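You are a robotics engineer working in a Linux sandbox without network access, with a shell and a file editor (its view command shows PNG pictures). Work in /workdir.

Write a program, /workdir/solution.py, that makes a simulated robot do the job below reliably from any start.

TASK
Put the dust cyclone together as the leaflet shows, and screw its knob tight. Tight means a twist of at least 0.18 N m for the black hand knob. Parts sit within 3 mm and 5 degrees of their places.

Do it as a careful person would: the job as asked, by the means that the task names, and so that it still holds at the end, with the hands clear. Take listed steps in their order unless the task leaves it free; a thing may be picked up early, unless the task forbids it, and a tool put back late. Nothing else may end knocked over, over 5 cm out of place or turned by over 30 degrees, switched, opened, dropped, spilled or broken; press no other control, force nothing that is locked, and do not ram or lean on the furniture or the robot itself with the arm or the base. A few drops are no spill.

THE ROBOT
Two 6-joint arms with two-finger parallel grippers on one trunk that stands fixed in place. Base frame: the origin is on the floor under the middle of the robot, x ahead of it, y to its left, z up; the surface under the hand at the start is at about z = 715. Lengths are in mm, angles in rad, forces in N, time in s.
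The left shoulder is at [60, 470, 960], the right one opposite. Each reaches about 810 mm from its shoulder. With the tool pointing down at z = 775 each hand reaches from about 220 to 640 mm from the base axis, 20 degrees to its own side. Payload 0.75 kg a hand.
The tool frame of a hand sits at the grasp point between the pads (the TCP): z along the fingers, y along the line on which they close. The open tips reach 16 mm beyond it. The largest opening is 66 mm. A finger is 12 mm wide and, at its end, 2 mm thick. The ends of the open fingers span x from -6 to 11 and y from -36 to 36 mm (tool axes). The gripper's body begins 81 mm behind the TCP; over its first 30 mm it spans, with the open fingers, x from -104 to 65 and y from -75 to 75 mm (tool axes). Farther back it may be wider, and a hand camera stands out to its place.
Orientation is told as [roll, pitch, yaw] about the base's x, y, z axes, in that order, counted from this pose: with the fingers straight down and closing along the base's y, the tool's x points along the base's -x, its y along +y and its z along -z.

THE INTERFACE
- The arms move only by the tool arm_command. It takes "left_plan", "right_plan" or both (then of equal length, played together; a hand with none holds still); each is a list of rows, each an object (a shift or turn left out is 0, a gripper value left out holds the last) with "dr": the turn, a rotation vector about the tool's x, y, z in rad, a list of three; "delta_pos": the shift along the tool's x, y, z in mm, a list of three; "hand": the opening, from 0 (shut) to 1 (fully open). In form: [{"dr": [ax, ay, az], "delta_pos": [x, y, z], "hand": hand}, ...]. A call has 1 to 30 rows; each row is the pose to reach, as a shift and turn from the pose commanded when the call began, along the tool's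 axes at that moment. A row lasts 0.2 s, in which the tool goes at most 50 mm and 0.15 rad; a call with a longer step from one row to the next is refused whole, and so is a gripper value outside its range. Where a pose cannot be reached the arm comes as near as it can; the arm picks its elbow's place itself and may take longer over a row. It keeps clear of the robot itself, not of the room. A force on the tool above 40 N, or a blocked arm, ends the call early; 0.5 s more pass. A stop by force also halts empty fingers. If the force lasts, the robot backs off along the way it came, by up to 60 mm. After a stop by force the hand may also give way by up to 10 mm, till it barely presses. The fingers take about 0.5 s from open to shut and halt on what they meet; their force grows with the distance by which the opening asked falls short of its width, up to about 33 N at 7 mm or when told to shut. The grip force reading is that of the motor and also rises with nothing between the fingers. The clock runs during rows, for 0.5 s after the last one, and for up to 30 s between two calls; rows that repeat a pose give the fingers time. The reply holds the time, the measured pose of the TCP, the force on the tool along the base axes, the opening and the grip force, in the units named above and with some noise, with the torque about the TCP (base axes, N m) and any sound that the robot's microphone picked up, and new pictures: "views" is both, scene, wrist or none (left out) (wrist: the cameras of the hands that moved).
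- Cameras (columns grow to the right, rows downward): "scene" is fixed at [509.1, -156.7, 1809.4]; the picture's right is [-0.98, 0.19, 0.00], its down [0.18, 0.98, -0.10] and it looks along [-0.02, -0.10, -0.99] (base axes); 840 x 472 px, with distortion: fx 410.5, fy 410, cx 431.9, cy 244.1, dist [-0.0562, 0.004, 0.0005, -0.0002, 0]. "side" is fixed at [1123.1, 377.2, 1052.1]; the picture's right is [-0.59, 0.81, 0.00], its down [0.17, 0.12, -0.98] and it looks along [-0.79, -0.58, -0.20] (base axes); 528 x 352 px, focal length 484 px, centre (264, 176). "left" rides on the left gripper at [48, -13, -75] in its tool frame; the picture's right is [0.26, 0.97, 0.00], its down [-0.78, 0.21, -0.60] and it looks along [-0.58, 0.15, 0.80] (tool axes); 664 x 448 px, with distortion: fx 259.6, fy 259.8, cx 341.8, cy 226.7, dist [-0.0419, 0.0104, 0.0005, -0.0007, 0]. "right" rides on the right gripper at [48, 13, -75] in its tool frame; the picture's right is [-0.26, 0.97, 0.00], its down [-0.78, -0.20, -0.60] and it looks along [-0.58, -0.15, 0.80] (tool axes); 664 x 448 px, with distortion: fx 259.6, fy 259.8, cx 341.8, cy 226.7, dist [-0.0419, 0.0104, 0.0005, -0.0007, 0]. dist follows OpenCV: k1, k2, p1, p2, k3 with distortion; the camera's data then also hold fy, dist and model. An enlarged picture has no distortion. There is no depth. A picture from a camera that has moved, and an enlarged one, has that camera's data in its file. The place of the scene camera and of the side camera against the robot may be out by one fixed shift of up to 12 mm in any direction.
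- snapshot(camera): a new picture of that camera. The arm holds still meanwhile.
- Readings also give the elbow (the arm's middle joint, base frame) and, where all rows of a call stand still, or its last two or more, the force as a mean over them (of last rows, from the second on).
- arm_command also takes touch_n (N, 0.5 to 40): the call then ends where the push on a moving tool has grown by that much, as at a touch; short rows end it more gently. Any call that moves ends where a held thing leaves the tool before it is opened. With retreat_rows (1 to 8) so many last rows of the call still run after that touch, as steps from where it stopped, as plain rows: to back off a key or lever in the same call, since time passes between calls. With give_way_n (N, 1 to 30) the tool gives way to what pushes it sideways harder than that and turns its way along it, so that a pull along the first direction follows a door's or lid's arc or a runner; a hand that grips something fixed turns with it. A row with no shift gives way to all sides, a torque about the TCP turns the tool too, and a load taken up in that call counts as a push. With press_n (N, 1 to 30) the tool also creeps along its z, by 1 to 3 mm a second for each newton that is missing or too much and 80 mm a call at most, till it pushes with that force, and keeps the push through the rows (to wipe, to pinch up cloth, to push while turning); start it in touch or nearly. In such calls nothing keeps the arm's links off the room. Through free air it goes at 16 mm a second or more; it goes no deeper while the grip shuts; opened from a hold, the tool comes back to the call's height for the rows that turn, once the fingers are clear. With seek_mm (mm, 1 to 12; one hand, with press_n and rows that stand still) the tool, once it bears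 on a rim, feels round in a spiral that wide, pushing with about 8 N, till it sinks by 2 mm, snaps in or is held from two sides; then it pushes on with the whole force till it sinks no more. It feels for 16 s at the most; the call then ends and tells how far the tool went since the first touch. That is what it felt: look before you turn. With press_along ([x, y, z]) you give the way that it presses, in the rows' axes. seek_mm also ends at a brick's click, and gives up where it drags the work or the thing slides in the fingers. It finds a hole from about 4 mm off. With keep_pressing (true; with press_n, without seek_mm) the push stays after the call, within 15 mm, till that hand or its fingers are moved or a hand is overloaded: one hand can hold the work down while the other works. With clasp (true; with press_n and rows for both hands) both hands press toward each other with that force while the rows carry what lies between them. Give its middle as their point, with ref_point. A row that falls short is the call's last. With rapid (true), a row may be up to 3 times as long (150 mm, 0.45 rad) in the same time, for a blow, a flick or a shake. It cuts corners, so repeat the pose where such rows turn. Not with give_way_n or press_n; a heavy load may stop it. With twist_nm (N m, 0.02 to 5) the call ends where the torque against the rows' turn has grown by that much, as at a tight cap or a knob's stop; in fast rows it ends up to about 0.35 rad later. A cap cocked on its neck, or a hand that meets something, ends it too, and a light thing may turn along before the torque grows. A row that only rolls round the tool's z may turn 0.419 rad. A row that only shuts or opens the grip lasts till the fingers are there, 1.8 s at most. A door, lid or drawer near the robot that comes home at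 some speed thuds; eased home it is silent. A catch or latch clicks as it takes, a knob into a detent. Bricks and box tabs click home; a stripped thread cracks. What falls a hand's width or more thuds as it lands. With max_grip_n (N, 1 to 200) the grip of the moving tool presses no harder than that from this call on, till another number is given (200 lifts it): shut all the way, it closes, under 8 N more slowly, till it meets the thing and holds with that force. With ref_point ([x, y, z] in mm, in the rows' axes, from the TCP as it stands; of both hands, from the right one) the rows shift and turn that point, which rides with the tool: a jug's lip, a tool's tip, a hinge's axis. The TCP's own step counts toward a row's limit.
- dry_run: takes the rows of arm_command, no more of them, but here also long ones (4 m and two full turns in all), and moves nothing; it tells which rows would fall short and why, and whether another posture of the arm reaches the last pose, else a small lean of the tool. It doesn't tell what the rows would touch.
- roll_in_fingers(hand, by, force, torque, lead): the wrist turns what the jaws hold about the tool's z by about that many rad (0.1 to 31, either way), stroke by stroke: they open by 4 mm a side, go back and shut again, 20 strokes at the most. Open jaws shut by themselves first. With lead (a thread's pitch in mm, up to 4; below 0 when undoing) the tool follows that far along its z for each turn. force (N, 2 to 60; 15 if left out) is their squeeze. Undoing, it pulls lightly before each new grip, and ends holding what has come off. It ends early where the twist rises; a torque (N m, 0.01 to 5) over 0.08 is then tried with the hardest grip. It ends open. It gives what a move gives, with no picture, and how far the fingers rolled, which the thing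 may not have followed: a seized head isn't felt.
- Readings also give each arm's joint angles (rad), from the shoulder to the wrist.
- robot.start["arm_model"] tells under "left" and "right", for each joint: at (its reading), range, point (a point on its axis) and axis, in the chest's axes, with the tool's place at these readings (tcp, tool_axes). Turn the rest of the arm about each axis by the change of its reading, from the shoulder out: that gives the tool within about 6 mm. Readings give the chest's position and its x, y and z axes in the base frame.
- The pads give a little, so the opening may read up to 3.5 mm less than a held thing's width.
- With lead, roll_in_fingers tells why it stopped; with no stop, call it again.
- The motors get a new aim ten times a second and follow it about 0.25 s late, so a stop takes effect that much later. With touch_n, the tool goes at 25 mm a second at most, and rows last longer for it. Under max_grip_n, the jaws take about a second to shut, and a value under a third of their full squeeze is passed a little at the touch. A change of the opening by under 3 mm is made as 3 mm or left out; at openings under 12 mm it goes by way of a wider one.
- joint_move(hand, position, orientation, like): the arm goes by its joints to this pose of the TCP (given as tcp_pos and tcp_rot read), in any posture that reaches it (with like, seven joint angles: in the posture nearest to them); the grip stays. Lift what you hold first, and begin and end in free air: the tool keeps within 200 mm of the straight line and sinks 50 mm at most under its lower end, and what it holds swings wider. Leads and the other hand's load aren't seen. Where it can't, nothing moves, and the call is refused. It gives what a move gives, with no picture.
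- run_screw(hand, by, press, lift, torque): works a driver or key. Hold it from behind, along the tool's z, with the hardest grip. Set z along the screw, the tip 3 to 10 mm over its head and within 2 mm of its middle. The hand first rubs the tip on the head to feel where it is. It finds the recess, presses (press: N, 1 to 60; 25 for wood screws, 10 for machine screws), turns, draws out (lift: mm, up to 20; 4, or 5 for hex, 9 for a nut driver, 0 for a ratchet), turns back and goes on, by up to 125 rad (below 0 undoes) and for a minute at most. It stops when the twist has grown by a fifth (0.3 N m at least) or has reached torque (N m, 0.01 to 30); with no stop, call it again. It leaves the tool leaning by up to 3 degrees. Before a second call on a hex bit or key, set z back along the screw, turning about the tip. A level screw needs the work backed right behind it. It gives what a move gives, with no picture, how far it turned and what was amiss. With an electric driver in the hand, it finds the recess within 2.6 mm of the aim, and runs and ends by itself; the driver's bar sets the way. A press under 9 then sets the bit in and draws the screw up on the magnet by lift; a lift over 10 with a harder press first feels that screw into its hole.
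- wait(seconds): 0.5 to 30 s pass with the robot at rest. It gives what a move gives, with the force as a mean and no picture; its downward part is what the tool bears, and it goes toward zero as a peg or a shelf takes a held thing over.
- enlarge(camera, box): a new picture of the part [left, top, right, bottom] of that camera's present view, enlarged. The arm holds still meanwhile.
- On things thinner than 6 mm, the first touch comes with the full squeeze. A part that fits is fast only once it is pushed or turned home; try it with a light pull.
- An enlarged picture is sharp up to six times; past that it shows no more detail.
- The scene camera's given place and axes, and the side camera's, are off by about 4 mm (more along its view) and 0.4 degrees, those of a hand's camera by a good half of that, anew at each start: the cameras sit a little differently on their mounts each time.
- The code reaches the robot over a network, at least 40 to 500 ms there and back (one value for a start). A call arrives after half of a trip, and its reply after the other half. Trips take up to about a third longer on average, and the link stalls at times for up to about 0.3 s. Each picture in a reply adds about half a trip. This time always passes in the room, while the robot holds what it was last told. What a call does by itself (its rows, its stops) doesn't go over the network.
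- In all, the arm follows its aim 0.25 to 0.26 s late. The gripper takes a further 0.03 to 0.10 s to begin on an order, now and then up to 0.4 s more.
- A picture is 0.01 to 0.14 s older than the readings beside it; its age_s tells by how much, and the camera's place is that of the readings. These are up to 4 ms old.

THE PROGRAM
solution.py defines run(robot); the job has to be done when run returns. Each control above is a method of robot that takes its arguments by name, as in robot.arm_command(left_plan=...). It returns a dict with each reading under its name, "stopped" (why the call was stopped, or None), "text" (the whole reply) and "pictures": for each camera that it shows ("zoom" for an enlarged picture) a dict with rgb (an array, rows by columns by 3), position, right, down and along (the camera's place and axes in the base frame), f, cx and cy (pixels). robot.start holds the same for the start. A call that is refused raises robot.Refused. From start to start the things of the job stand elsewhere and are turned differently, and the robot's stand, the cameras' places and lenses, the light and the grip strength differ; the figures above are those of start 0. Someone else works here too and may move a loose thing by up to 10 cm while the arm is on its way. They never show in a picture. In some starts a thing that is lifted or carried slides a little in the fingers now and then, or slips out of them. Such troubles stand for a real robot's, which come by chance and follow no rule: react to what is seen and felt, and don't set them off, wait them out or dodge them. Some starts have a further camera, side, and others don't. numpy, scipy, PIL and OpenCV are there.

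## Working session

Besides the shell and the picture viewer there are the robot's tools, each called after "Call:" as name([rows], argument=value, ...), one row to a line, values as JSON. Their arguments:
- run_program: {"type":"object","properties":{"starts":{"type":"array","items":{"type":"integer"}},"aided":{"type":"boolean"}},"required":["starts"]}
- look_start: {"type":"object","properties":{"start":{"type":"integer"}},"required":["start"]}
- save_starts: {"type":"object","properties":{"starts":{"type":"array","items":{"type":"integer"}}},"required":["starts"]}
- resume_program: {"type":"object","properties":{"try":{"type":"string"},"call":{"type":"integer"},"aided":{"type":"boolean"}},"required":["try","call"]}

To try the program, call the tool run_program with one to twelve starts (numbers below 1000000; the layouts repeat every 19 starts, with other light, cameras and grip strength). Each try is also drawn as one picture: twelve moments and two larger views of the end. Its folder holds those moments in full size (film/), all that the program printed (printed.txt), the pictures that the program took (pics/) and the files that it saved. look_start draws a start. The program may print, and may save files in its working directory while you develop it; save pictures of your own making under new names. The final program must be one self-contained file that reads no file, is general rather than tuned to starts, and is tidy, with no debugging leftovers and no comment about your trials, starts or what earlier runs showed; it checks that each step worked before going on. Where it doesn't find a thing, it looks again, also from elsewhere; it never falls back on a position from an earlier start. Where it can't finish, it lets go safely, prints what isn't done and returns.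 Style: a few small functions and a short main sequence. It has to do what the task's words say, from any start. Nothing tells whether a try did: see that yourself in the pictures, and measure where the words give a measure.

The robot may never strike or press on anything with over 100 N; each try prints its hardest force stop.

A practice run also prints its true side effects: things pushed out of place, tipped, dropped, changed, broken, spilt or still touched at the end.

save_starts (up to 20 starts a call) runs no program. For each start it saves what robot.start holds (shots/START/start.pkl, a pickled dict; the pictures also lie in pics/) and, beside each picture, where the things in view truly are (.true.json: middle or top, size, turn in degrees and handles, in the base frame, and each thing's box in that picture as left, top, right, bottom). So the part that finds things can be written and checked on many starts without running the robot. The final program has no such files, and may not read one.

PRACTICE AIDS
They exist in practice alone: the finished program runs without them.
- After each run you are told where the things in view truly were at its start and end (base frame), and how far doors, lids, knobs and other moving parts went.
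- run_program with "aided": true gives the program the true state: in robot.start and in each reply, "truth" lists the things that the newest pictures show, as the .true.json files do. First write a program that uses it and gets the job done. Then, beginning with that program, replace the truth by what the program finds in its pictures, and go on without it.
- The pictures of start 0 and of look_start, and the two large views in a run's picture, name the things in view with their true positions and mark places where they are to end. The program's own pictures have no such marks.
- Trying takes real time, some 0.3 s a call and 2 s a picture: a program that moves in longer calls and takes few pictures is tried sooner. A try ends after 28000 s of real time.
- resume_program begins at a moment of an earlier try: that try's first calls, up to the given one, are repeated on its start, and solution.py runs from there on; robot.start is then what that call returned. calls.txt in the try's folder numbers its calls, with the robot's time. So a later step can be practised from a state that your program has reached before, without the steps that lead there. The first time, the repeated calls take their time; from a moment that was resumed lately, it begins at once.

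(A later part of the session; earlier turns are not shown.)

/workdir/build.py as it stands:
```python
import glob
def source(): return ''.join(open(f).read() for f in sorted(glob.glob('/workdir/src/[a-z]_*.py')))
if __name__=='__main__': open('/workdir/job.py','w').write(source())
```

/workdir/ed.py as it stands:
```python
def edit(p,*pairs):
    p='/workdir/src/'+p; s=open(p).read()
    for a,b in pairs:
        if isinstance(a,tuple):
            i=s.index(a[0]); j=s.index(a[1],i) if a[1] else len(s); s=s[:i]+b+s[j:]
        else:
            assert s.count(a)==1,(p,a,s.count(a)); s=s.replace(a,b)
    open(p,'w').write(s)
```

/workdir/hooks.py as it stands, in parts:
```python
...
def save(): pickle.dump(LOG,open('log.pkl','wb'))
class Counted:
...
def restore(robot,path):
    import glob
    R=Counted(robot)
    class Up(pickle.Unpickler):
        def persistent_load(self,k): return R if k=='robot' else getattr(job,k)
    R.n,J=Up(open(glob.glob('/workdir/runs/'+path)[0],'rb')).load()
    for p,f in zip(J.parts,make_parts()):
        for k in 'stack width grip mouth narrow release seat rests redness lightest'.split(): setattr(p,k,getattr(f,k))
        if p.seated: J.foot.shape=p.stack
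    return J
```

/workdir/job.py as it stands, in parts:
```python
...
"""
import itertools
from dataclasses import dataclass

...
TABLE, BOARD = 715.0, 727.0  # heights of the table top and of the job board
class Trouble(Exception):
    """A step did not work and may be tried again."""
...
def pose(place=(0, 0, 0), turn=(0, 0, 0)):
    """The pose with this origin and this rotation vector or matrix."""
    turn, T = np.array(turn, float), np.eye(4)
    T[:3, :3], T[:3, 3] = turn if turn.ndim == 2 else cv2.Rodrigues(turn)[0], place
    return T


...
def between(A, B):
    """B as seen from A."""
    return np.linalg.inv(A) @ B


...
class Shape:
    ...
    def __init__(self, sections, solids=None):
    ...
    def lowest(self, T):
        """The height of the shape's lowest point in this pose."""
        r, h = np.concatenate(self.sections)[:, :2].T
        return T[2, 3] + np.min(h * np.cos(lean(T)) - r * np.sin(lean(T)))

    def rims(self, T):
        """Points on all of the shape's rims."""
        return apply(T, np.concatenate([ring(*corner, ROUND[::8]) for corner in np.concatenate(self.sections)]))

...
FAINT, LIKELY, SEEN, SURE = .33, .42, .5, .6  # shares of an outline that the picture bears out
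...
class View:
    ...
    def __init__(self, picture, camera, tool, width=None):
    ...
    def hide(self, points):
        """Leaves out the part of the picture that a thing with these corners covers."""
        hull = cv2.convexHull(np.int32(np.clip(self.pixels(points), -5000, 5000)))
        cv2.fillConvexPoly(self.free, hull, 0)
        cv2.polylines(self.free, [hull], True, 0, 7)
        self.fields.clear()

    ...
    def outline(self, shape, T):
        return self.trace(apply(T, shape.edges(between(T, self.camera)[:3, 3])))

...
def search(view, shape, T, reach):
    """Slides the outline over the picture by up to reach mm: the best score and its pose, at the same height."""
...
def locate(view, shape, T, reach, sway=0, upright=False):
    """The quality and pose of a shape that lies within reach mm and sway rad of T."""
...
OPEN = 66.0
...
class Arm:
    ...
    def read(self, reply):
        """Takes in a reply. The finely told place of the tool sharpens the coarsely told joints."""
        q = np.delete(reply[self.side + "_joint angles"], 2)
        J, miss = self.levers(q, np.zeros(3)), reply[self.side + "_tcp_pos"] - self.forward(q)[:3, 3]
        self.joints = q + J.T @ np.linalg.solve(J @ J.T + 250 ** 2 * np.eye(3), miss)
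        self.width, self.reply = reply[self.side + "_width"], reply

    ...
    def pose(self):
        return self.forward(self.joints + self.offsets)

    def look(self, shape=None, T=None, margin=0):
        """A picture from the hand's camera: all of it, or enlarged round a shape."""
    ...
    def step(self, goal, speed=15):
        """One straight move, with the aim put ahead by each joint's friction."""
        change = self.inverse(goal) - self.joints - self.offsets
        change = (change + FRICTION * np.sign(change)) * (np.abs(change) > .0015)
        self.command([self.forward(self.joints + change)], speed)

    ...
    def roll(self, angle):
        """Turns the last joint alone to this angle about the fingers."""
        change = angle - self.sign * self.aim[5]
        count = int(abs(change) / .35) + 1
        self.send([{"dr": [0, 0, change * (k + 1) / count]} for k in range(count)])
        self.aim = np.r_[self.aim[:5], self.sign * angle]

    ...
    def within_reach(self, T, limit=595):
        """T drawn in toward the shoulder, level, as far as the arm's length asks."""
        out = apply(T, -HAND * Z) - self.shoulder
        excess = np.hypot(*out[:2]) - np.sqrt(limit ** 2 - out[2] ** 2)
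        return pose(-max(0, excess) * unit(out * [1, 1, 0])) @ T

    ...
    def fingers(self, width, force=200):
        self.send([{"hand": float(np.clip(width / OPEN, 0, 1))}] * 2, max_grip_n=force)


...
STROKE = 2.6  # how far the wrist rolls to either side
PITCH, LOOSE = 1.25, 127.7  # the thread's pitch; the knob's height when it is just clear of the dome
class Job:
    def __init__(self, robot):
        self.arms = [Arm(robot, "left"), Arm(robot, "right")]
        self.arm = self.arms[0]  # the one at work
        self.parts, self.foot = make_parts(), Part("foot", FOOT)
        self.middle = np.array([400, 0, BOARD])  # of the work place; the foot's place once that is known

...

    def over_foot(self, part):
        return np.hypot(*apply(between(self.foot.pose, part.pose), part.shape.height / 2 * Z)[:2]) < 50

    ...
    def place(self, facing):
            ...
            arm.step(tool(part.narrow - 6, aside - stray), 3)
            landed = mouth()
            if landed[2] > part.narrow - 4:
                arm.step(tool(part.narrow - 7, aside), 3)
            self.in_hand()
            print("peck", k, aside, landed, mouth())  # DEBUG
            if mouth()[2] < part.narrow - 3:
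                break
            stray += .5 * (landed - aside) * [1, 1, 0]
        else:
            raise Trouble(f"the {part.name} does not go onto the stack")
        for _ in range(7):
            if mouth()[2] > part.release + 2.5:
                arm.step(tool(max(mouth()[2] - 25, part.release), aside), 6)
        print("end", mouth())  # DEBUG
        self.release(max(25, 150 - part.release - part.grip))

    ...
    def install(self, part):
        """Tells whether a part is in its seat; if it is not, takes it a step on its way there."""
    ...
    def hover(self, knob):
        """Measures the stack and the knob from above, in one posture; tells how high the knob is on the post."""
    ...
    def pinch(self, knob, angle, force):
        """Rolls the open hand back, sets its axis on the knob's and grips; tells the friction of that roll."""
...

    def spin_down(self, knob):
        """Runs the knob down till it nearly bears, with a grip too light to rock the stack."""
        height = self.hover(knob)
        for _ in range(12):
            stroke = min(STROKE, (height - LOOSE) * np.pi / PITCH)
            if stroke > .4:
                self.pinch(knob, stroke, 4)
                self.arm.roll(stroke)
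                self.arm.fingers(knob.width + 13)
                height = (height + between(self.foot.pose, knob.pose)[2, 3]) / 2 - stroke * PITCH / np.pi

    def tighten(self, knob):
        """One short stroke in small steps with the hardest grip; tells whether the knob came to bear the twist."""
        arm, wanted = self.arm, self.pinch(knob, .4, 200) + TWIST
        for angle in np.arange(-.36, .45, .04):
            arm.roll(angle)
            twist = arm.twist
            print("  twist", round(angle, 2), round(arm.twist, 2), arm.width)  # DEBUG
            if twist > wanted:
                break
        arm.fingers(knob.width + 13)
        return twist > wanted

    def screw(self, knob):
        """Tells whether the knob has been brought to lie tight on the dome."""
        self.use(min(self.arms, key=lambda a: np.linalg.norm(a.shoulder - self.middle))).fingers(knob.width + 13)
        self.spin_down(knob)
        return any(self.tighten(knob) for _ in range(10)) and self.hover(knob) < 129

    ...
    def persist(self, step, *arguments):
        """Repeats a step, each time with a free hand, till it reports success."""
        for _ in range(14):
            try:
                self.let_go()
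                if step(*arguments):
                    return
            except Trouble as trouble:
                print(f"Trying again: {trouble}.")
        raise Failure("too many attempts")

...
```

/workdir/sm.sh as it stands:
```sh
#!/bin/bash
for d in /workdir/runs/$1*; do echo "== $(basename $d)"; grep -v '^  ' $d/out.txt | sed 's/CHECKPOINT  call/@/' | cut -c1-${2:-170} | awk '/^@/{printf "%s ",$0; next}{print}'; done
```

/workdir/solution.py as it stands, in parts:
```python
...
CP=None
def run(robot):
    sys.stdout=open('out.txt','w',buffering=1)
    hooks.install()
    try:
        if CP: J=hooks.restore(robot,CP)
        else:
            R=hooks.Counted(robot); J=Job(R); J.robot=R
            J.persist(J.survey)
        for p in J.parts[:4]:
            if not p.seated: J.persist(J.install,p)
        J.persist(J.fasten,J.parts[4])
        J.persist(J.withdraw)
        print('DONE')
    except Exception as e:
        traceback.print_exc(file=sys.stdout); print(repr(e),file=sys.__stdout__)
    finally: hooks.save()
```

```bash
cd /workdir && grep -H -E 'Trying again|Failure|Error' runs/0{2,3}*/out.txt | cut -c1-170 | grep -v -E '^runs/02[6-9]|^runs/030' | head -70
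```

```text
runs/021_start19/out.txt:    raise Failure("not found: " + ", ".join(part.name for part in missing))
runs/021_start19/out.txt:job.Failure: not found: dome
runs/021_start22/out.txt:    raise Failure(f"no hand reaches the {part.name}")
runs/021_start22/out.txt:job.Failure: no hand reaches the dome
runs/021_start25/out.txt:    raise Failure(f"no hand reaches the {part.name}")
runs/021_start25/out.txt:job.Failure: no hand reaches the sleeve
runs/025_start25/out.txt:Trying again: the foot is no longer where it was.
runs/025_start25/out.txt:Trying again: the foot is no longer where it was.
runs/025_start25/out.txt:Trying again: the foot is no longer where it was.
runs/025_start25/out.txt:Trying again: the foot is no longer where it was.
runs/025_start25/out.txt:Trying again: the right arm was stopped in row 6 (right hand): the held thing left the tool; the commanded pose is now the measured one.
runs/025_start28/out.txt:Trying again: no hand reaches the cone.
runs/025_start28/out.txt:Trying again: the cone is no longer where it was.
runs/025_start28/out.txt:Trying again: no hand reaches the cone.
runs/025_start28/out.txt:Trying again: no hand reaches the cone.
runs/025_start28/out.txt:Trying again: no hand reaches the cone.
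runs/025_start28/out.txt:Trying again: the cone is no longer where it was.
runs/025_start28/out.txt:Trying again: the knob is no longer where it was.
runs/025_start28/out.txt:Trying again: the foot is no longer where it was.
runs/025_start28/out.txt:Trying again: the foot is no longer where it was.
runs/025_start28/out.txt:Trying again: the foot is no longer where it was.
runs/025_start28/out.txt:Trying again: the foot is no longer where it was.
runs/025_start28/out.txt:Trying again: the foot is no longer where it was.
runs/025_start28/out.txt:Trying again: the foot is no longer where it was.
runs/025_start28/out.txt:Trying again: the foot is no longer where it was.
runs/025_start28/out.txt:Trying again: the foot is no longer where it was.
runs/025_start28/out.txt:Trying again: the foot is no longer where it was.
runs/025_start28/out.txt:Trying again: the foot is no longer where it was.
runs/025_start28/out.txt:Trying again: the foot is no longer where it was.
runs/025_start28/out.txt:    raise Failure("too many attempts")
runs/025_start28/out.txt:job.Failure: too many attempts
runs/025_start35/out.txt:Trying again: the foot is no longer where it was.
runs/025_start35/out.txt:Trying again: the knob lies otherwise than it seemed.
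runs/025_start35/out.txt:Trying again: the knob is no longer where it was.
runs/025_start35/out.txt:Trying again: no hand reaches the knob.
runs/025_start35/out.txt:Trying again: no hand reaches the knob.
runs/025_start35/out.txt:Trying again: no hand reaches the knob.
runs/025_start35/out.txt:Trying again: no hand reaches the knob.
runs/025_start35/out.txt:Trying again: the left arm was stopped in row 4 (left hand): the force on the tool passed its limit at 46 N (the readings are from after the stop
runs/025_start35/out.txt:Trying again: no hand reaches the knob.
runs/025_start35/out.txt:Trying again: no hand reaches the knob.
runs/025_start35/out.txt:Trying again: no hand reaches the knob.
runs/025_start35/out.txt:Trying again: no hand reaches the knob.
runs/025_start35/out.txt:Trying again: no hand reaches the knob.
runs/025_start35/out.txt:Trying again: no hand reaches the knob.
runs/025_start35/out.txt:Trying again: no hand reaches the knob.
runs/025_start35/out.txt:    raise Failure("too many attempts")
runs/025_start35/out.txt:job.Failure: too many attempts
runs/025_start37/out.txt:Trying again: the cone is no longer where it was.
runs/025_start37/out.txt:Trying again: the knob does not sit in the hand.
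runs/031_start47/out.txt:Trying again: the right arm was stopped in row 15 (right hand): the held thing left the tool; the commanded pose is now the measured one.
runs/031_start47/out.txt:Trying again: the right arm was stopped in row 6 (right hand): the held thing left the tool; the commanded pose is now the measured one.
runs/031_start47/out.txt:Trying again: the right arm was stopped in row 7 (right hand): the held thing left the tool; the commanded pose is now the measured one.
runs/031_start47/out.txt:Trying again: the right arm was stopped in row 6 (right hand): the held thing left the tool; the commanded pose is now the measured one.
runs/031_start47/out.txt:Trying again: the right arm was stopped in row 15 (right hand): the held thing left the tool; the commanded pose is now the measured one.
runs/031_start47/out.txt:Trying again: the right arm was stopped in row 8 (right hand): the held thing left the tool; the commanded pose is now the measured one.
runs/031_start47/out.txt:Trying again: the right arm was stopped in row 4 (right hand): the held thing left the tool; the commanded pose is now the measured one.
runs/031_start47/out.txt:Trying again: the right arm was stopped in row 5 (right hand): the held thing left the tool; the commanded pose is now the measured one.
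runs/031_start47/out.txt:Trying again: the right arm was stopped in row 7 (right hand): the held thing left the tool; the commanded pose is now the measured one.
runs/031_start47/out.txt:Trying again: the right arm was stopped in row 15 (right hand): the held thing left the tool; the commanded pose is now the measured one.
runs/031_start51/out.txt:    raise Failure("not found: " + ", ".join(part.name for part in parts if part.lost))
runs/031_start51/out.txt:job.Failure: not found: cone
runs/031_start54/out.txt:Trying again: the right arm was stopped in row 15 (right hand): the held thing left the tool; the commanded pose is now the measured one.
runs/031_start54/out.txt:Trying again: the right arm was stopped in row 10 (right hand): the held thing left the tool; the commanded pose is now the measured one.
runs/031_start54/out.txt:Trying again: the right arm was stopped in row 8 (right hand): the held thing left the tool; the commanded pose is now the measured one.
runs/031_start54/out.txt:Trying again: the foot is no longer where it was.
runs/031_start54/out.txt:Trying again: the right arm was stopped in row 9 (right hand): the held thing left the tool; the commanded pose is now the measured one.
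runs/031_start54/out.txt:Trying again: the right arm was stopped in row 6 (right hand): the held thing left the tool; the commanded pose is now the measured one.
runs/031_start54/out.txt:Trying again: the right arm was stopped in row 8 (right hand): the held thing left the tool; the commanded pose is now the measured one.
runs/031_start54/out.txt:Trying again: the right arm was stopped in row 11 (right hand): the held thing left the tool; the commanded pose is now the measured one.
```

```bash
cd /workdir && for r in 025_start37 025_start35 025_start28; do echo "== $r"; grep -n -B7 -A12 -m1 -E 'knob does not sit|knob is no longer|knob lies otherwise' runs/$r/out.txt | cut -c1-170; done; echo; echo "in-hand slides:"; for d in runs/025* runs/031* runs/032*; do python3 - $d <<'E'
import sys,re,numpy as np
out=[]
for l in open(sys.argv[1]+'/out.txt'):
    m=re.search(r'\[(\d+)\] locate (cone|filter|sleeve|dome|knob) q=([\d.]+).*moved \[(.*?)\]',l)
    if m:
        d=np.array(m[4].split(),float)
        if np.linalg.norm(d)>4.5 and float(m[3])>.45: out.append(f'{m[1]}:{m[2]} {d}')
print(sys.argv[1],out)
E
done
```

```text
== 025_start37
196-  [80] recog knob q=0.63 at [499.7 102.  717.9] tilt [12.1  0.2] moved [-2.6  3.   0.5] in tool [18.2  1.  75.2] 0.2s
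197-  move left to [489.  119.6 760.1] within 2 miss [-0.3 -0.6 -0.3] calls 1 t 437.1
198-  [81] recog knob q=0.58 at [499.8 101.9 718.4] tilt [12.1  0.2] moved [ 0.1 -0.1  0.4] in tool [11.9  0.8 44.4] 1.6s
199-  move left to [500.1 106.  741.1] within 1.5 miss [-0.6  0.5  0.6] calls 1 t 440.3
200-  fingers (0,) 33.0 28.6 t 441.6
201-  [82] locate knob q=0.40 at [502.1  94.7 756. ] tilt [11.9  1.4] moved [ 2.2 -8.6  0. ] in tool [ 9.6  0.1 24.1] 0.2s
202-  [83] locate knob q=0.40 at [502.3  94.6 755.8] tilt [11.9  1.2] moved [ 2.4 -8.8 -0.2] in tool [ 9.5  0.2 24.4] 2.4s
203:Trying again: the knob does not sit in the hand.
204-CHECKPOINT  call 284 t 443.4
205-  move left to [497.8 102.9 918.3] within 15 miss [-2.4  0.2 -2.9] calls 1 t 448.4
206-  move left to [495.5 103.  942.6] within 15 miss [-1.9  0.3 -2.4] calls 1 t 450.3
207-  move left to [435.7 239.8 775.1] within 4 miss [-1.   0.8 -0.3] calls 1 t 463.2
208-  [84] locate knob q=0.67 at [439.  250.4 753.1] tilt [-1.9 -4.8] moved [6.8 3.2 2. ] in tool [ 9.7 -0.2 21.5] 0.2s
209-  move left to [435.7 239.8 754.9] within 2 miss [ 1.5 -2.3 -0.1] calls 3 t 466.9
210-  move left to [432.  243.5 912. ] within 15 miss [-1.9  0.5 -2.9] calls 1 t 475.8
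211-knob left [5.3 0.6 5. ]
212-  move left to [422.2  31.4 897.9] within 4 miss [1.1 0.3 1.9] calls 1 t 485.3
213-  [85] locate stack q=0.66 at [422.6  30.7 728.4] tilt [-0.  0.] moved [ 1.3 -1.9  0.7] in tool [ 15.   -0.3 170.1] 0.2s
214-  move left to [422.2  31.5 912. ] within 15 miss [-0.4  1.6 -3.4] calls 1 t 486.7
215-  move left to [436.2 247.6 813.3] within 4 miss [ 2.4 -1.5  3.6] calls 1 t 494.7
== 025_start35
190-  [75] locate dome q=0.73 at [474.2 -59.7 759.9] tilt [0.3 0.2] moved [-0.4  0.4  0.9] in tool [ 42.8   2.4 146.7] 0.3s
191-CHECKPOINT  call 278 t 505.9
192-knob left [ 51.6  38.4 -57.3]
193-  move right to [476.4 -59.  982. ] within 15 miss [-1.2  0.2  0.6] calls 1 t 508.9
194-  move right to [ 390.1 -379.9 1069.9] within 30 miss [-0.8 -2.9  2.3] calls 1 t 514.7
195-  move left to [536.6  78.9 804.5] within 4 miss [-1.2 -1.9 -1.6] calls 2 t 525.7
196-  [76] recog knob q=0.61 at [549.6  73.1 747.2] tilt [35.7 -0.1] moved [-17.7  -5.1   7.7] in tool [23.8 -3.3 53.1] 2.6s
197:Trying again: the knob lies otherwise than it seemed.
198-CHECKPOINT  call 287 t 527.1
199-  move left to [535.5  76.2 912. ] within 15 miss [-1.3  0.9 -5.2] calls 1 t 533.5
200-knob left [ 38.5  20.2 -57.3]
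201-  move left to [550.3  94.3 824.4] within 4 miss [ 0.6 -1.9  2.6] calls 1 t 541.9
202-  [77] recog knob q=0.26 at [554.4  86.7 756.1] tilt [36.6 -0.4] moved [ 4.8 13.7  8.9] in tool [ 9.2 12.4 64.5] 0.2s
203-Trying again: the knob is no longer where it was.
204-CHECKPOINT  call 294 t 543.2
205-  move left to [549.8  93.5 912. ] within 15 miss [-1.4  1.  -5.1] calls 1 t 547.3
206-  move left to [418.3  83.5 996.1] within 30 miss [-1.3  1.   2.4] calls 1 t 552.4
207-  candidates knob 5 [[530.0, -329.0, 735.0], [571.0, 37.0, 735.0], [571.0, 122.0, 735.0], [633.0, 119.0, 743.0]] 4.9s
208-  [78] recog knob q=0.36 at [ 543.2 -357.6  718.9] tilt [44.2 -2.8] moved [ 13.  -28.9 -15.9] in tool [-112.9 -410.   331.2] 2.4s
209-  [79] recog knob q=0.55 at [586.2  32.  716.8] tilt [45.4 -0.1] moved [ 14.7  -5.2 -18. ] in tool [-83.5 -18.6 324. ] 2.6s
== 025_start28
332-  twist 0.75 0.08 0.0
333-  twist 0.8 0.08 0.0
334-  twist 0.85 0.08 0.0
335-  twist 0.9 0.11 0.0
336-  twist 0.95 0.09 0.0
337-  move right to [477.  -26.6 882.5] within 1 miss [-0.   0.7 -0.5] calls 3 t 807.0
338-  [117] recog knob q=0.23 at [472.9 -40.2 864.4] tilt [-1.7 -3.3] moved [ 0.8 -7.3  4.4] in tool [-8.7 12.3 15.1] 0.2s
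339:Trying again: the knob is no longer where it was.
340-CHECKPOINT  call 459 t 807.0
341-  move right to [469.5 -34.8 912. ] within 15 miss [ 0.  -1.1 -4. ] calls 1 t 810.4
342-  [118] locate knob q=0.15 at [490.4 -19.7 870. ] tilt [-3.2  4.6] moved [10.8  4.7  4.5] in tool [ 20.9 -10.4  40. ] 0.2s
343-  move right to [467.4 -39.4 922. ] within 15 miss [-0.2 -0.3 -0.8] calls 1 t 812.0
344-  move right to [448.4 -51.3 946.7] within 15 miss [-1.8  0.4  3.2] calls 1 t 820.8
345-  [119] locate knob q=0.42 at [492.1 -27.8 869.4] tilt [ 4.3 -4.6] moved [12.5 -3.4  3.9] in tool [-21.8 -17.3  92. ] 0.2s
346-  [120] recog knob q=0.70 at [496.7 -24.5 864.4] tilt [ 8.5 -2.8] moved [17.1 -0.1 -1.2] in tool [-25.5 -18.4  98.5] 3.0s
347-  [121] recog knob q=0.35 at [487.4 -31.3 875. ] tilt [-2.  -5.6] moved [  7.8  -6.9 -12.5] in tool [-18.  -16.3  84.9] 3.5s
348-  [122] recog knob q=0.30 at [469.2  -1.8 905.4] tilt [-0.1 -0. ] moved [-10.4  22.6  -4.2] in tool [-35.7  17.2  58.7] 0.2s
349-  [123] recog knob q=0.00 at [471.5 -30.7 937.8] tilt [0. 0.] moved [-8.1 -6.4  6.2] in tool [-26.8  -4.4  22. ] 0.1s
350-  [124] recog knob q=0.00 at [470.9 -31.2 958.1] tilt [0. 0.] moved [-8.7 -6.9  4.6] in tool [-32.2  -4.3   2.3] 0.1s
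351-knob right [ 8.9 16.9 20. ]

in-hand slides:
runs/025_start25 ['35:filter [ 0.7 -0.3 -5.7]']
runs/025_start28 ['136:knob [-5.9  4.1 -0.3]', '138:knob [-4.4  6.  -0. ]', '140:knob [-4.9  5.3 -0. ]', '142:knob [-5.1  5.3 -0.1]', '144:knob [-5.   5.4 -0.2]', '146:knob [-5.1  5.  -0.3]', '148:knob [-5.   5.1 -0.2]', '150:knob [-4.6  6.   0.1]', '152:knob [-4.6  5.8  0.1]', '154:knob [-4.7  5.6  0.3]', '156:knob [-5.3  5.3 -0.1]']
runs/025_start32 []
runs/025_start35 ['52:cone [-4.2  4.4  1.9]']
runs/025_start37 ['71:sleeve [ 0.4 -0.6 -6.7]', '84:knob [6.8 3.2 2. ]']
runs/031_start47 []
runs/031_start51 []
runs/031_start52 []
runs/031_start54 []
runs/032_start63 []
runs/032_start66 ['87:knob [ 0.2 -0.6 -5.2]']
runs/032_start70 []
runs/032_start73 ['83:knob [ 3.4 -4.  -6.4]']
```

```bash
cd /workdir && grep -l -E 'left the tool|does not sit|slipped' runs/0[012]*/{out,printed}.txt 2>/dev/null | tr '\n' ' '; echo; for f in $(grep -l -E 'left the tool' runs/0[01]*/{out,printed}.txt runs/020*/out.txt 2>/dev/null); do echo "== $f"; grep -B4 -A3 -m1 'left the tool' $f | cut -c1-160; done | head -90
```

```text
runs/021_start19/out.txt runs/021_start25/out.txt runs/025_start25/out.txt runs/025_start37/out.txt 
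```

```bash
cd /workdir && for r in 021_start19 021_start25; do echo "== $r"; grep -B9 -A8 -E 'left the tool|does not sit|slipped' runs/$r/out.txt | cut -c1-170 | head -50; done; for r in 020_start17 020_start5 020_start6 020_start3; do echo == $r; tail -n 6 runs/$r/out.txt | cut -c1-170; done
```

```text
== 021_start19
  move right to [423.7  29.3 894.3] within 4 miss [ 1.3 -0.9 -1.5] calls 1 t 337.7
  [54] locate stack q=0.56 at [424.2  30.6 724.6] tilt [-0. -0.] moved [-0.1  0.3  0.5] in tool [ 55.5   1.9 159.1] 0.4s
  move right to [424.1  28.4 912. ] within 15 miss [ 0.6 -2.3 -8.6] calls 1 t 339.3
  move right to [ 398.5 -164.5  880.5] within 4 miss [-0.  -0.2  3.6] calls 1 t 346.7
  [55] recog dome q=0.68 at [ 418.6 -175.9  725.4] tilt [0.  0.1] moved [ 0.9 -0.9  0.5] in tool [ 33.4  -2.  156.2] 0.2s
  move right to [ 409.8 -171.1  849. ] within 2 miss [-0.4 -0.9 -0.6] calls 1 t 349.7
  [56] recog dome q=0.69 at [ 418.5 -176.   724.8] tilt [0.1 0. ] moved [-0.1 -0.1 -0.5] in tool [ 33.5   0.7 119.1] 0.2s
  move right to [ 417.6 -175.4  824.1] within 1.5 miss [ 0.2 -0.4 -1.5] calls 2 t 352.5
  fingers (0, 25) 47.1 22.5 t 354.3
the right arm was stopped: stopped in row 5 (right hand): the held thing left the tool; the commanded pose is now the measured one
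  move right to [ 417.6 -176.2  912. ] within 15 miss [ 0.2 -0.1 -1.8] calls 1 t 360.0
  move right to [ 352.5 -142.2 1013.5] within 30 miss [-0.8 -1.9  2.9] calls 1 t 364.6
  candidates dome 1 [[417.0, -179.0, 725.0], [438.0, 34.0, 725.0], [526.0, -39.0, 725.0], [289.0, 25.0, 725.0]] 0.3s
  [57] recog dome q=0.67 at [ 417.  -178.7  724.3] tilt [-0.2  0.5] moved [-0.2  0.1 -0.4] in tool [-32.9 -50.9 296. ] 0.2s
dome right [159.6 160. ]
  move right to [423.5  29.7 894.8] within 4 miss [-0.3  0.7 -2.1] calls 2 t 371.9
  [58] locate stack q=0.55 at [424.3  30.4 724.3] tilt [-0.  0.] moved [ 0.1 -0.2 -0.3] in tool [ 55.6  -1.1 158.8] 0.4s
  move right to [422.3  30.3 912. ] within 15 miss [ 0.1 -2.7 -7.3] calls 1 t 373.6
== 021_start25
  [40] locate stack q=0.62 at [468.8  36.7 724.7] tilt [-0. -0.] moved [-0.3  0.7 -0.3] in tool [ 72.2   2.6 155.4] 0.3s
  move right to [469.2  34.6 912. ] within 15 miss [ 0.2  1.1 -2. ] calls 1 t 262.5
  move right to [458.9 -59.6 830.6] within 4 miss [0.6 1.5 3. ] calls 1 t 270.1
  [41] recog sleeve q=0.73 at [479.2 -75.9 725. ] tilt [-0.   0.3] moved [-2.   0.9  0.6] in tool [ 20.8  -2.4 108.2] 0.1s
  move right to [469.  -67.4 800.6] within 2 miss [ 0.6  0.2 -0.3] calls 1 t 273.6
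  [42] recog sleeve q=0.72 at [479.3 -76.1 725. ] tilt [-0.   0.4] moved [ 0.2 -0.1 -0. ] in tool [19.6 -0.4 73.8] 0.2s
  move right to [477.7 -74.4 777.1] within 1.5 miss [0.4 0.2 1.6] calls 2 t 276.6
  fingers (0, 25) 53.5 22.9 t 278.3
  [43] locate sleeve q=0.78 at [477.1 -76.6 761. ] tilt [0.6 0.6] moved [0.8 0.  0.1] in tool [20.3  0.2 49.5] 0.1s
the right arm was stopped: stopped in row 5 (right hand): the held thing left the tool; the commanded pose is now the measured one
  move right to [472.2 -79.5 912. ] within 15 miss [-0.9 -1.6 -4.8] calls 1 t 286.1
  move right to [ 367.9  -96.3 1000.3] within 30 miss [-0.  -0.2  2.3] calls 1 t 292.9
  candidates sleeve 1 [[471.0, 34.0, 725.0], [493.0, -189.0, 725.0], [331.0, 103.0, 725.0], [593.0, -20.0, 725.0]] 0.3s
  [44] recog sleeve q=0.42 at [485.2  46.3 730.6] tilt [-21.7 -17.3] moved [14.  12.5  5.7] in tool [-86.  106.7 299.3] 2.4s
  [45] recog sleeve q=0.19 at [ 508.5 -198.8  721.3] tilt [-0.5 -0. ] moved [ 15.8 -10.   -3.6] in tool [ -45.9 -136.3  298.4] 0.2s
  [46] recog sleeve q=0.21 at [334.  109.1 715.2] tilt [-1.   0.9] moved [ 2.8  6.6 -9.6] in tool [ 43.9 205.9 286.4] 0.1s
  [47] recog sleeve q=0.23 at [597.6 -18.2 719.5] tilt [-0.1  0.1] moved [ 4.5  1.9 -5.4] in tool [-174.7   15.5  329.9] 0.1s
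  move right to [ 350.9  -85.6 1014. ] within 30 miss [-1.3  0.4  1.3] calls 1 t 301.1
== 020_start17
  File "/workdir/job.py", line 697, in install
    self.pick(arm, part, there)
    ~~~~~~~~~^^^^^^^^^^^^^^^^^^
  File "/workdir/job.py", line 639, in pick
    raise Trouble(f"the {part.name} is no longer where it was")
job.Trouble: the filter is no longer where it was
== 020_start5
  File "/workdir/job.py", line 697, in install
    self.pick(arm, part, there)
    ~~~~~~~~~^^^^^^^^^^^^^^^^^^
  File "/workdir/job.py", line 639, in pick
    raise Trouble(f"the {part.name} is no longer where it was")
job.Trouble: the sleeve is no longer where it was
== 020_start6
  File "/workdir/job.py", line 697, in install
    self.pick(arm, part, there)
    ~~~~~~~~~^^^^^^^^^^^^^^^^^^
  File "/workdir/job.py", line 639, in pick
    raise Trouble(f"the {part.name} is no longer where it was")
job.Trouble: the sleeve is no longer where it was
== 020_start3
  File "/workdir/job.py", line 697, in install
    self.pick(arm, part, there)
    ~~~~~~~~~^^^^^^^^^^^^^^^^^^
  File "/workdir/job.py", line 639, in pick
    raise Trouble(f"the {part.name} is no longer where it was")
job.Trouble: the cone is no longer where it was
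```

```bash
cd /workdir && cp -r src src_old4 && python3 - <<'E'
from ed import edit
edit('f_job.py',
("""    def over_foot(self, part):""",'''    def follow_stack(self):
        """Takes the stack's place anew where enough of it shows past the held part."""
        arm, foot = self.arm, self.foot
        view = arm.look(foot.shape, foot.pose, 10)
        view.hide(arm.part.shape.rims(view.tool @ arm.held))
        quality, T = locate(view, foot.shape, foot.pose, 6, upright=True)
        if quality > SURE and len(view.outline(foot.shape, T)[0]) > 70:
            foot.pose = T

    def over_foot(self, part):'''),
("""            stray += .5 * (landed - aside) * [1, 1, 0]
""","""            stray += .5 * (landed - aside) * [1, 1, 0]
            arm.step(pose(9 * Z) @ arm.pose, 5)
            self.follow_stack()
"""),
(("    def spin_down(self, knob):","    def tighten"),'''    def spin_down(self, knob):
        """Runs the knob down with a grip too light to rock the stack, till it nearly bears or the grip slips."""
        height = self.hover(knob)
        for _ in range(12):
            stroke = min(STROKE, (height - LOOSE) * np.pi / PITCH)
            if stroke < .4:
                return
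            self.pinch(knob, stroke, 4)
            try:
                self.arm.roll(stroke)
            except Trouble:
                print("slipped")  # DEBUG
                return
            finally:
                self.arm.fingers(knob.width + 13)
            height = (height + between(self.foot.pose, knob.pose)[2, 3]) / 2 - stroke * PITCH / np.pi

'''),
("for _ in range(10)) and self.hover(knob) < 129","for _ in range(14)) and self.hover(knob) < 129.5"),
("""    def __init__(self, robot):
        self.arms =""","""    def __init__(self, robot):
        self.robot = robot
        self.arms ="""),
("except Trouble as trouble:","except (Trouble, self.robot.Refused) as trouble:"),
)
open('/workdir/src/g_main.py','w').write('''

def run(robot):
    job = Job(robot)
    *stacked, knob = job.parts
    steps = [("find the parts", job.survey),
             *[(f"put the {part.name} on", job.install, part) for part in stacked],
             ("put the knob on and screw it tight", job.fasten, knob),
             ("draw the hands clear", job.withdraw)]
    try:
        while steps:
            job.persist(*steps[0][1:])
            steps.pop(0)
        print("The cyclone is put together and its knob is tight.")
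    except Failure as failure:
        print(f"Stopped: {failure}. Not done: {', '.join(name for name, *_ in steps)}.")
        with contextlib.suppress(Failure):
            job.persist(job.withdraw)
''')
edit('a_geometry.py',("import itertools\n","import contextlib\nimport itertools\n"))
E
cat > dev.py <<'E'
import sys,os,time,traceback; sys.path.insert(0,'/workdir')
import hooks
from job import *
CP=None
DROP=None
def run(robot):
    sys.stdout=open('out.txt','w',buffering=1)
    hooks.install()
    if DROP: hooks.drops(DROP,robot)
    try:
        if CP: J=hooks.restore(robot,CP)
        else:
            R=hooks.Counted(robot); J=Job(R)
            J.persist(J.survey)
        for p in J.parts[:4]:
            if not p.seated: J.persist(J.install,p)
        J.persist(J.fasten,J.parts[4])
        J.persist(J.withdraw)
        print('DONE')
    except Exception as e:
        traceback.print_exc(file=sys.stdout); print(repr(e),file=sys.__stdout__)
    finally: hooks.save()
E
cat >> hooks.py <<'E'
def drops(names,robot):
    "test only: opens the fingers once for each named part, part-way up"
    todo=set(names); rng=np.random.default_rng(int(abs(robot.start['left_tcp_pos'][0])*10)); _place=Job.place
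    def place(self,facing):
        arm=self.arm
        if arm.part.name in todo:
            todo.discard(arm.part.name); h=rng.uniform(20,110)
            arm.step(arm.within_reach(pose(h*Z)@arm.pose,590),20)
            print('DROP',arm.part.name,'from',round(arm.part.shape.lowest(arm.pose@arm.held)-BOARD))
            arm.fingers(OPEN)
            raise Trouble('dropped')
        _place(self,facing)
    Job.place=place
E
cat > mk.py <<'E'
"usage: mk.py [run call] [drop=a,b] | final  -> writes solution.py"
import sys,subprocess,glob
subprocess.run(['python3','/workdir/build.py'])
args=[a for a in sys.argv[1:] if '=' not in a]; opts=dict(a.split('=') for a in sys.argv[1:] if '=' in a)
if args==['final']:
    s=''.join(l for l in open('/workdir/job.py') if '# DEBUG' not in l)
else:
    s=open('/workdir/dev.py').read()
    if args:
        cp=f'{args[0]}/cp_{args[1]}.pkl'; assert glob.glob('/workdir/runs/'+cp)
        s=s.replace("CP=None",f"CP={cp!r}")
    if 'drop' in opts: s=s.replace("DROP=None",f"DROP={opts['drop'].split(',')!r}")
open('/workdir/solution.py','w').write(s)
E
python3 mk.py drop=cone,filter,sleeve,dome,knob && python3 -c "import job" && head -6 solution.py
```

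```text
import sys,os,time,traceback; sys.path.insert(0,'/workdir')
import hooks
from job import *
CP=None
DROP=['cone', 'filter', 'sleeve', 'dome', 'knob']
def run(robot):
```

Call:
run_program(starts=[0,7,10], aided=true)

```text
start 0: the program ran to its end; ended at 888 s after 630 calls; force stops 0; side effects: none; picture: runs/033_start0/film.png
truly, at the start (base frame, mm): orange cone middle [433.0, -69.0, 749.0], turned 72.0 degrees; pleated filter middle [345.0, 125.0, 753.0], turned -142.0 degrees; mesh sleeve middle [317.0, -124.0, 753.0], turned 132.0 degrees; clear dome middle [415.0, -175.0, 774.0], turned -90.0 degrees; black hand knob middle [485.0, 173.0, 737.0], turned 76.0 degrees; cyclone foot middle [404.0, 30.0, 797.0], turned -90.0 degrees; grey job board middle [385.0, 30.0, 729.0], turned -90.0 degrees; cyclone leaflet middle [372.0, -509.0, 848.0], turned -90.0 degrees; hand vacuum cord middle [576.0, -275.0, 721.0]
truly, at the end (base frame, mm): orange cone middle [421.0, 23.0, 756.0], turned 80.0 degrees; pleated filter middle [421.0, 24.0, 804.0], turned -157.0 degrees; mesh sleeve middle [422.0, 24.0, 804.0], turned 165.0 degrees; clear dome middle [422.0, 24.0, 809.0], turned -18.0 degrees; black hand knob middle [422.0, 24.0, 866.0], turned -57.0 degrees; cyclone leaflet middle [372.0, -509.0, 848.0], turned -90.0 degrees; hand vacuum cord middle [576.0, -275.0, 721.0]; yellow desk fan middle [748.0, -502.0, 862.0], turned 89.0 degrees; hand vacuum switch middle [761.0, -300.0, 864.0], turned to -11.0 degrees (shut -11.0, open 11.0); silver hand vacuum middle [684.0, -293.0, 797.0], turned 85.0 degrees; fan rotor middle [764.0, -502.0, 870.0], turned to -0.0 degrees (shut 0.0, open 360.0); fan speed knob middle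 [820.0, -444.0, 975.0], turned to 0.0 degrees (shut 0.0, open 100.0)
truly, parts that move: dust cup release button slides from 0 (shut) to 3 (open) mm: -0 at the start, -0 to -0 on the way, -0 at the end; hand vacuum switch turns from -11 (shut) to 11 (open) degrees: -11 at the start, -11 to -11 on the way, -11 at the end; fan rotor turns from 0 (shut) to 360 (open) degrees: -0 at the start, -0 to -0 on the way, -0 at the end; fan speed knob turns from 0 (shut) to 100 (open) degrees: 0 at the start, 0 to 0 on the way, 0 at the end

start 7: the program ran to its end; ended at 841 s after 609 calls; force stops 0; side effects: none; picture: runs/033_start7/film.png
truly, at the start (base frame, mm): orange cone middle [307.0, 172.0, 749.0], turned -109.0 degrees; pleated filter middle [319.0, 258.0, 753.0], turned 178.0 degrees; mesh sleeve middle [261.0, -158.0, 753.0], turned -162.0 degrees; clear dome middle [407.0, -99.0, 774.0], turned 172.0 degrees; black hand knob middle [411.0, 172.0, 737.0], turned 158.0 degrees; cyclone foot middle [354.0, 30.0, 797.0], turned -90.0 degrees; grey job board middle [335.0, 30.0, 729.0], turned -90.0 degrees; black hand vacuum plug middle [545.0, 0.0, 734.0], turned -25.0 degrees; hand vacuum cord middle [526.0, -275.0, 721.0]; grit crumb middle [626.0, 111.0, 718.0], turned -130.0 degrees; grit crumb middle [651.0, 82.0, 717.0], turned 18.0 degrees; grit crumb by the sockets middle [582.0, 285.0, 718.0], turned -58.0 degrees; grit crumb by the sockets middle [589.0, 223.0, 718.0], turned 22.0 degrees; silver hand vacuum middle [634.0, -293.0, 797.0], turned 85.0 degrees
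truly, at the end (base frame, mm): orange cone middle [375.0, 27.0, 755.0], turned -108.0 degrees; pleated filter middle [375.0, 27.0, 803.0], turned 163.0 degrees; mesh sleeve middle [375.0, 28.0, 803.0], turned 95.0 degrees; clear dome middle [375.0, 28.0, 808.0], turned 170.0 degrees; black hand knob middle [375.0, 27.0, 865.0], turned 70.0 degrees; cyclone leaflet middle [338.0, -483.0, 848.0], turned -87.0 degrees; yellow desk fan middle [698.0, -502.0, 862.0], turned 89.0 degrees; hand vacuum cord middle [526.0, -275.0, 721.0]; hand vacuum switch middle [711.0, -300.0, 864.0], turned to -11.0 degrees (shut -11.0, open 11.0); fan speed knob middle [770.0, -444.0, 975.0], turned to 0.0 degrees (shut 0.0, open 100.0); fan rotor middle [714.0, -502.0, 870.0], turned to -0.0 degrees (shut 0.0, open 360.0); silver hand vacuum middle [634.0, -293.0, 797.0], turned 85.0 degrees; grit crumb by the sockets middle [582.0, 285.0, 718.0], turned -58.0 degrees; dust cup release button middle [712.0, -274.0, 826.0], slid to -0.0 (shut 0.0, open 3.0); fan front grille middle [755.0, -502.0, 870.0], turned 89.0 degrees; grit crumb by the sockets middle [589.0, 223.0, 718.0], turned 22.0 degrees
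truly, parts that move: hand vacuum switch turns from -11 (shut) to 11 (open) degrees: -11 at the start, -11 to -11 on the way, -11 at the end; dust cup release button slides from 0 (shut) to 3 (open) mm: -0 at the start, -0 to -0 on the way, -0 at the end; fan speed knob turns from 0 (shut) to 100 (open) degrees: 0 at the start, 0 to 0 on the way, 0 at the end; fan rotor turns from 0 (shut) to 360 (open) degrees: -0 at the start, -0 to -0 on the way, -0 at the end

start 10: the program ran to its end; ended at 838 s after 568 calls; force stops 0; side effects: none; picture: runs/033_start10/film.png
truly, at the start (base frame, mm): orange cone middle [482.0, 106.0, 749.0], turned 20.0 degrees; pleated filter middle [356.0, 99.0, 753.0], turned -122.0 degrees; mesh sleeve middle [330.0, -275.0, 753.0], turned 129.0 degrees; clear dome middle [450.0, -278.0, 774.0], turned -178.0 degrees; black hand knob middle [480.0, -27.0, 737.0], turned -16.0 degrees; cyclone foot middle [404.0, -120.0, 797.0], turned -90.0 degrees; grey job board middle [385.0, -120.0, 729.0], turned -90.0 degrees; black hand vacuum plug middle [595.0, -150.0, 734.0], turned -25.0 degrees; hand vacuum cord middle [576.0, -425.0, 721.0]; silver hand vacuum middle [684.0, -443.0, 797.0], turned 85.0 degrees; hand vacuum switch middle [761.0, -450.0, 864.0], turned to -11.0 degrees (shut -11.0, open 11.0); cyclone leaflet middle [407.0, -628.0, 848.0], turned -91.0 degrees; dust cup release button middle [762.0, -424.0, 826.0], slid to -0.0 (shut 0.0, open 3.0)
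truly, at the end (base frame, mm): orange cone middle [422.0, -128.0, 756.0], turned -99.0 degrees; pleated filter middle [423.0, -127.0, 804.0], turned 159.0 degrees; mesh sleeve middle [423.0, -128.0, 804.0], turned 125.0 degrees; clear dome middle [422.0, -127.0, 809.0], turned -155.0 degrees; black hand knob middle [423.0, -126.0, 866.0], turned 9.0 degrees; cyclone leaflet middle [407.0, -628.0, 848.0], turned -91.0 degrees; hand vacuum cord middle [576.0, -425.0, 721.0]; cyclone foot middle [403.0, -125.0, 798.0], turned -96.0 degrees; grey job board middle [385.0, -120.0, 729.0], turned -90.0 degrees; hand vacuum switch middle [761.0, -450.0, 864.0], turned to -11.0 degrees (shut -11.0, open 11.0); silver hand vacuum middle [684.0, -443.0, 797.0], turned 85.0 degrees
truly, parts that move: hand vacuum switch turns from -11 (shut) to 11 (open) degrees: -11 at the start, -11 to -11 on the way, -11 at the end; dust cup release button slides from 0 (shut) to 3 (open) mm: -0 at the start, -0 to -0 on the way, -0 at the end
```

```bash
cd /workdir; ./sm.sh 033 130 | grep -v -E '^(stroke|end)'
```

```text
== 033_start0
@ 0 t 0.0 @ 75 t 130.9 cone right [ 0.3 15.  15. ]
DROP cone from 98
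Trying again: dropped.
@ 93 t 161.2 cone right [ 0.2 15.  15. ]
peck 0 [0. 0. 0.] [  0.   -0.  132.5] [ -0.2   0.3 132.8]
@ 136 t 221.4 @ 138 t 222.5 filter left [0.1 5.1 5. ]
DROP filter from 115
Trying again: dropped.
@ 161 t 258.9 filter left [0.4 4.7 5. ]
Trying again: the filter is no longer where it was.
@ 178 t 288.6 filter left [0.4 4.9 5. ]
peck 0 [0. 0. 0.] [ -0.8   0.9 131.5] [ -0.8   0.7 131.5]
@ 216 t 347.0 @ 219 t 349.3 sleeve left [ 0.5 20.5 20. ]
DROP sleeve from 129
Trying again: dropped.
@ 235 t 373.4 sleeve left [ 0.4 20.4 20. ]
peck 0 [0. 0. 0.] [ 0.7 -0.1 95.7] [ 0.3 -0.1 96.1]
@ 284 t 450.5 @ 286 t 451.5 dome right [ 0.3 20.2 20. ]
DROP dome from 78
Trying again: dropped.
@ 308 t 487.5 dome right [ 0.4 20.4 20. ]
peck 0 [0. 0. 0.] [-0.   0.3 56.3] [ 0.5  0.7 52.6]
@ 355 t 559.4 @ 358 t 561.6 knob left [0.6 5.1 5. ]
DROP knob from 62
Trying again: dropped.
@ 381 t 596.3 knob left [0.6 5.4 5. ]
peck 0 [0. 0. 0.] [  1.3  -0.4 137. ] [  1.1  -0.7 137.1]
peck 1 [-0.  0.  0.] [ -1.    0.5 137.3] [  0.4   0.8 134.8]
@ 426 t 660.7 knob at [ -0.1  -0.2 134.5] 0.0
knob at [  0.1  -0.3 127.7] 0.0
@ 625 t 878.0 @ 626 t 880.0 DONE
== 033_start10
@ 0 t 0.0 @ 64 t 104.8 cone left [ 0.4 39.6 40. ]
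DROP cone from 134
Trying again: dropped.
@ 88 t 145.9 cone left [ 0.1 39.9 40. ]
peck 0 [0. 0. 0.] [ -0.1   0.9 130.8] [  0.2   1.  125.5]
@ 130 t 217.6 @ 135 t 222.6 filter right [ 0.5 20.4 20. ]
DROP filter from 129
Trying again: dropped.
@ 160 t 262.2 filter right [ 0.5 19.6 20. ]
peck 0 [0. 0. 0.] [  2.4   1.4 136. ] [  1.3   1.4 135.5]
@ 209 t 342.4 @ 212 t 345.0 sleeve right [0.2 4.8 5. ]
DROP sleeve from 142
Trying again: dropped.
@ 231 t 372.9 sleeve right [0.4 4.8 5. ]
peck 0 [0. 0. 0.] [ 0.  -0.  95.9] [-0.4  0.1 95.8]
@ 276 t 436.1 @ 278 t 437.3 dome right [0.1 0.1 0. ]
Trying again: the right arm was stopped in row 6 (right hand): the held thing left the tool.
@ 291 t 454.8 dome right [0.2 0.2 0. ]
Trying again: the right arm was stopped in row 3 (right hand): the held thing left the tool.
@ 317 t 495.4 dome right [0.2 0.2 0. ]
peck 0 [0. 0. 0.] [-0.4 -0.6 55.8] [-0.1 -0.6 55.2]
@ 353 t 550.0 @ 356 t 552.4 knob left [ 0.5 40.1 40. ]
DROP knob from 95
Trying again: dropped.
@ 378 t 589.4 knob left [ 0.2 40.1 40. ]
peck 0 [0. 0. 0.] [  1.7  -0.6 138.5] [  1.7  -1.  137.5]
peck 1 [-0.  0.  0.] [ -0.1   0.3 139. ] [ -0.9   0.8 134.6]
@ 431 t 665.9 knob at [  0.    0.1 134.4] 0.0
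knob at [  0.6  -0.3 127.6] 0.0
@ 564 t 829.5 @ 565 t 831.3 DONE
== 033_start7
@ 0 t 0.0 @ 89 t 136.2 cone left [0.1 0.1 0. ]
DROP cone from 132
Trying again: dropped.
@ 104 t 160.1 cone left [0.1 0.1 0. ]
peck 0 [0. 0. 0.] [ -2.7   2.  125.2] [ -3.1   2.4 125.4]
@ 145 t 222.1 @ 147 t 223.3 filter left [0.1 0.1 0. ]
DROP filter from 64
Trying again: dropped.
@ 164 t 246.2 filter left [0.1 0.1 0. ]
peck 0 [0. 0. 0.] [  1.3  -0.6 133.2] [  0.9  -0.  133.3]
@ 209 t 313.2 @ 212 t 315.4 sleeve right [ 0.8  9.9 10. ]
DROP sleeve from 146
Trying again: dropped.
@ 238 t 363.2 sleeve right [ 0.7  9.7 10. ]
peck 0 [0. 0. 0.] [-0.3 -1.1 95.6] [-0.2 -0.1 95.4]
@ 281 t 432.5 @ 283 t 433.6 dome right [ 0.4 14.7 15. ]
DROP dome from 79
Trying again: dropped.
@ 301 t 460.8 dome right [ 0.2 14.9 15. ]
peck 0 [0. 0. 0.] [-0.1  0.9 56. ] [ 0.5  1.  55.5]
@ 334 t 514.5 @ 337 t 516.8 knob left [0.2 0.2 0. ]
DROP knob from 117
Trying again: dropped.
@ 359 t 550.7 knob left [0.2 0.2 0. ]
peck 0 [0. 0. 0.] [  0.7  -1.1 134.7] [  0.4  -0.7 134.7]
@ 400 t 612.0 knob at [ -0.1  -0.6 134.3] 0.0
knob at [  0.4  -0.5 126.7] 0.0
@ 604 t 830.3 @ 605 t 832.4 DONE
```

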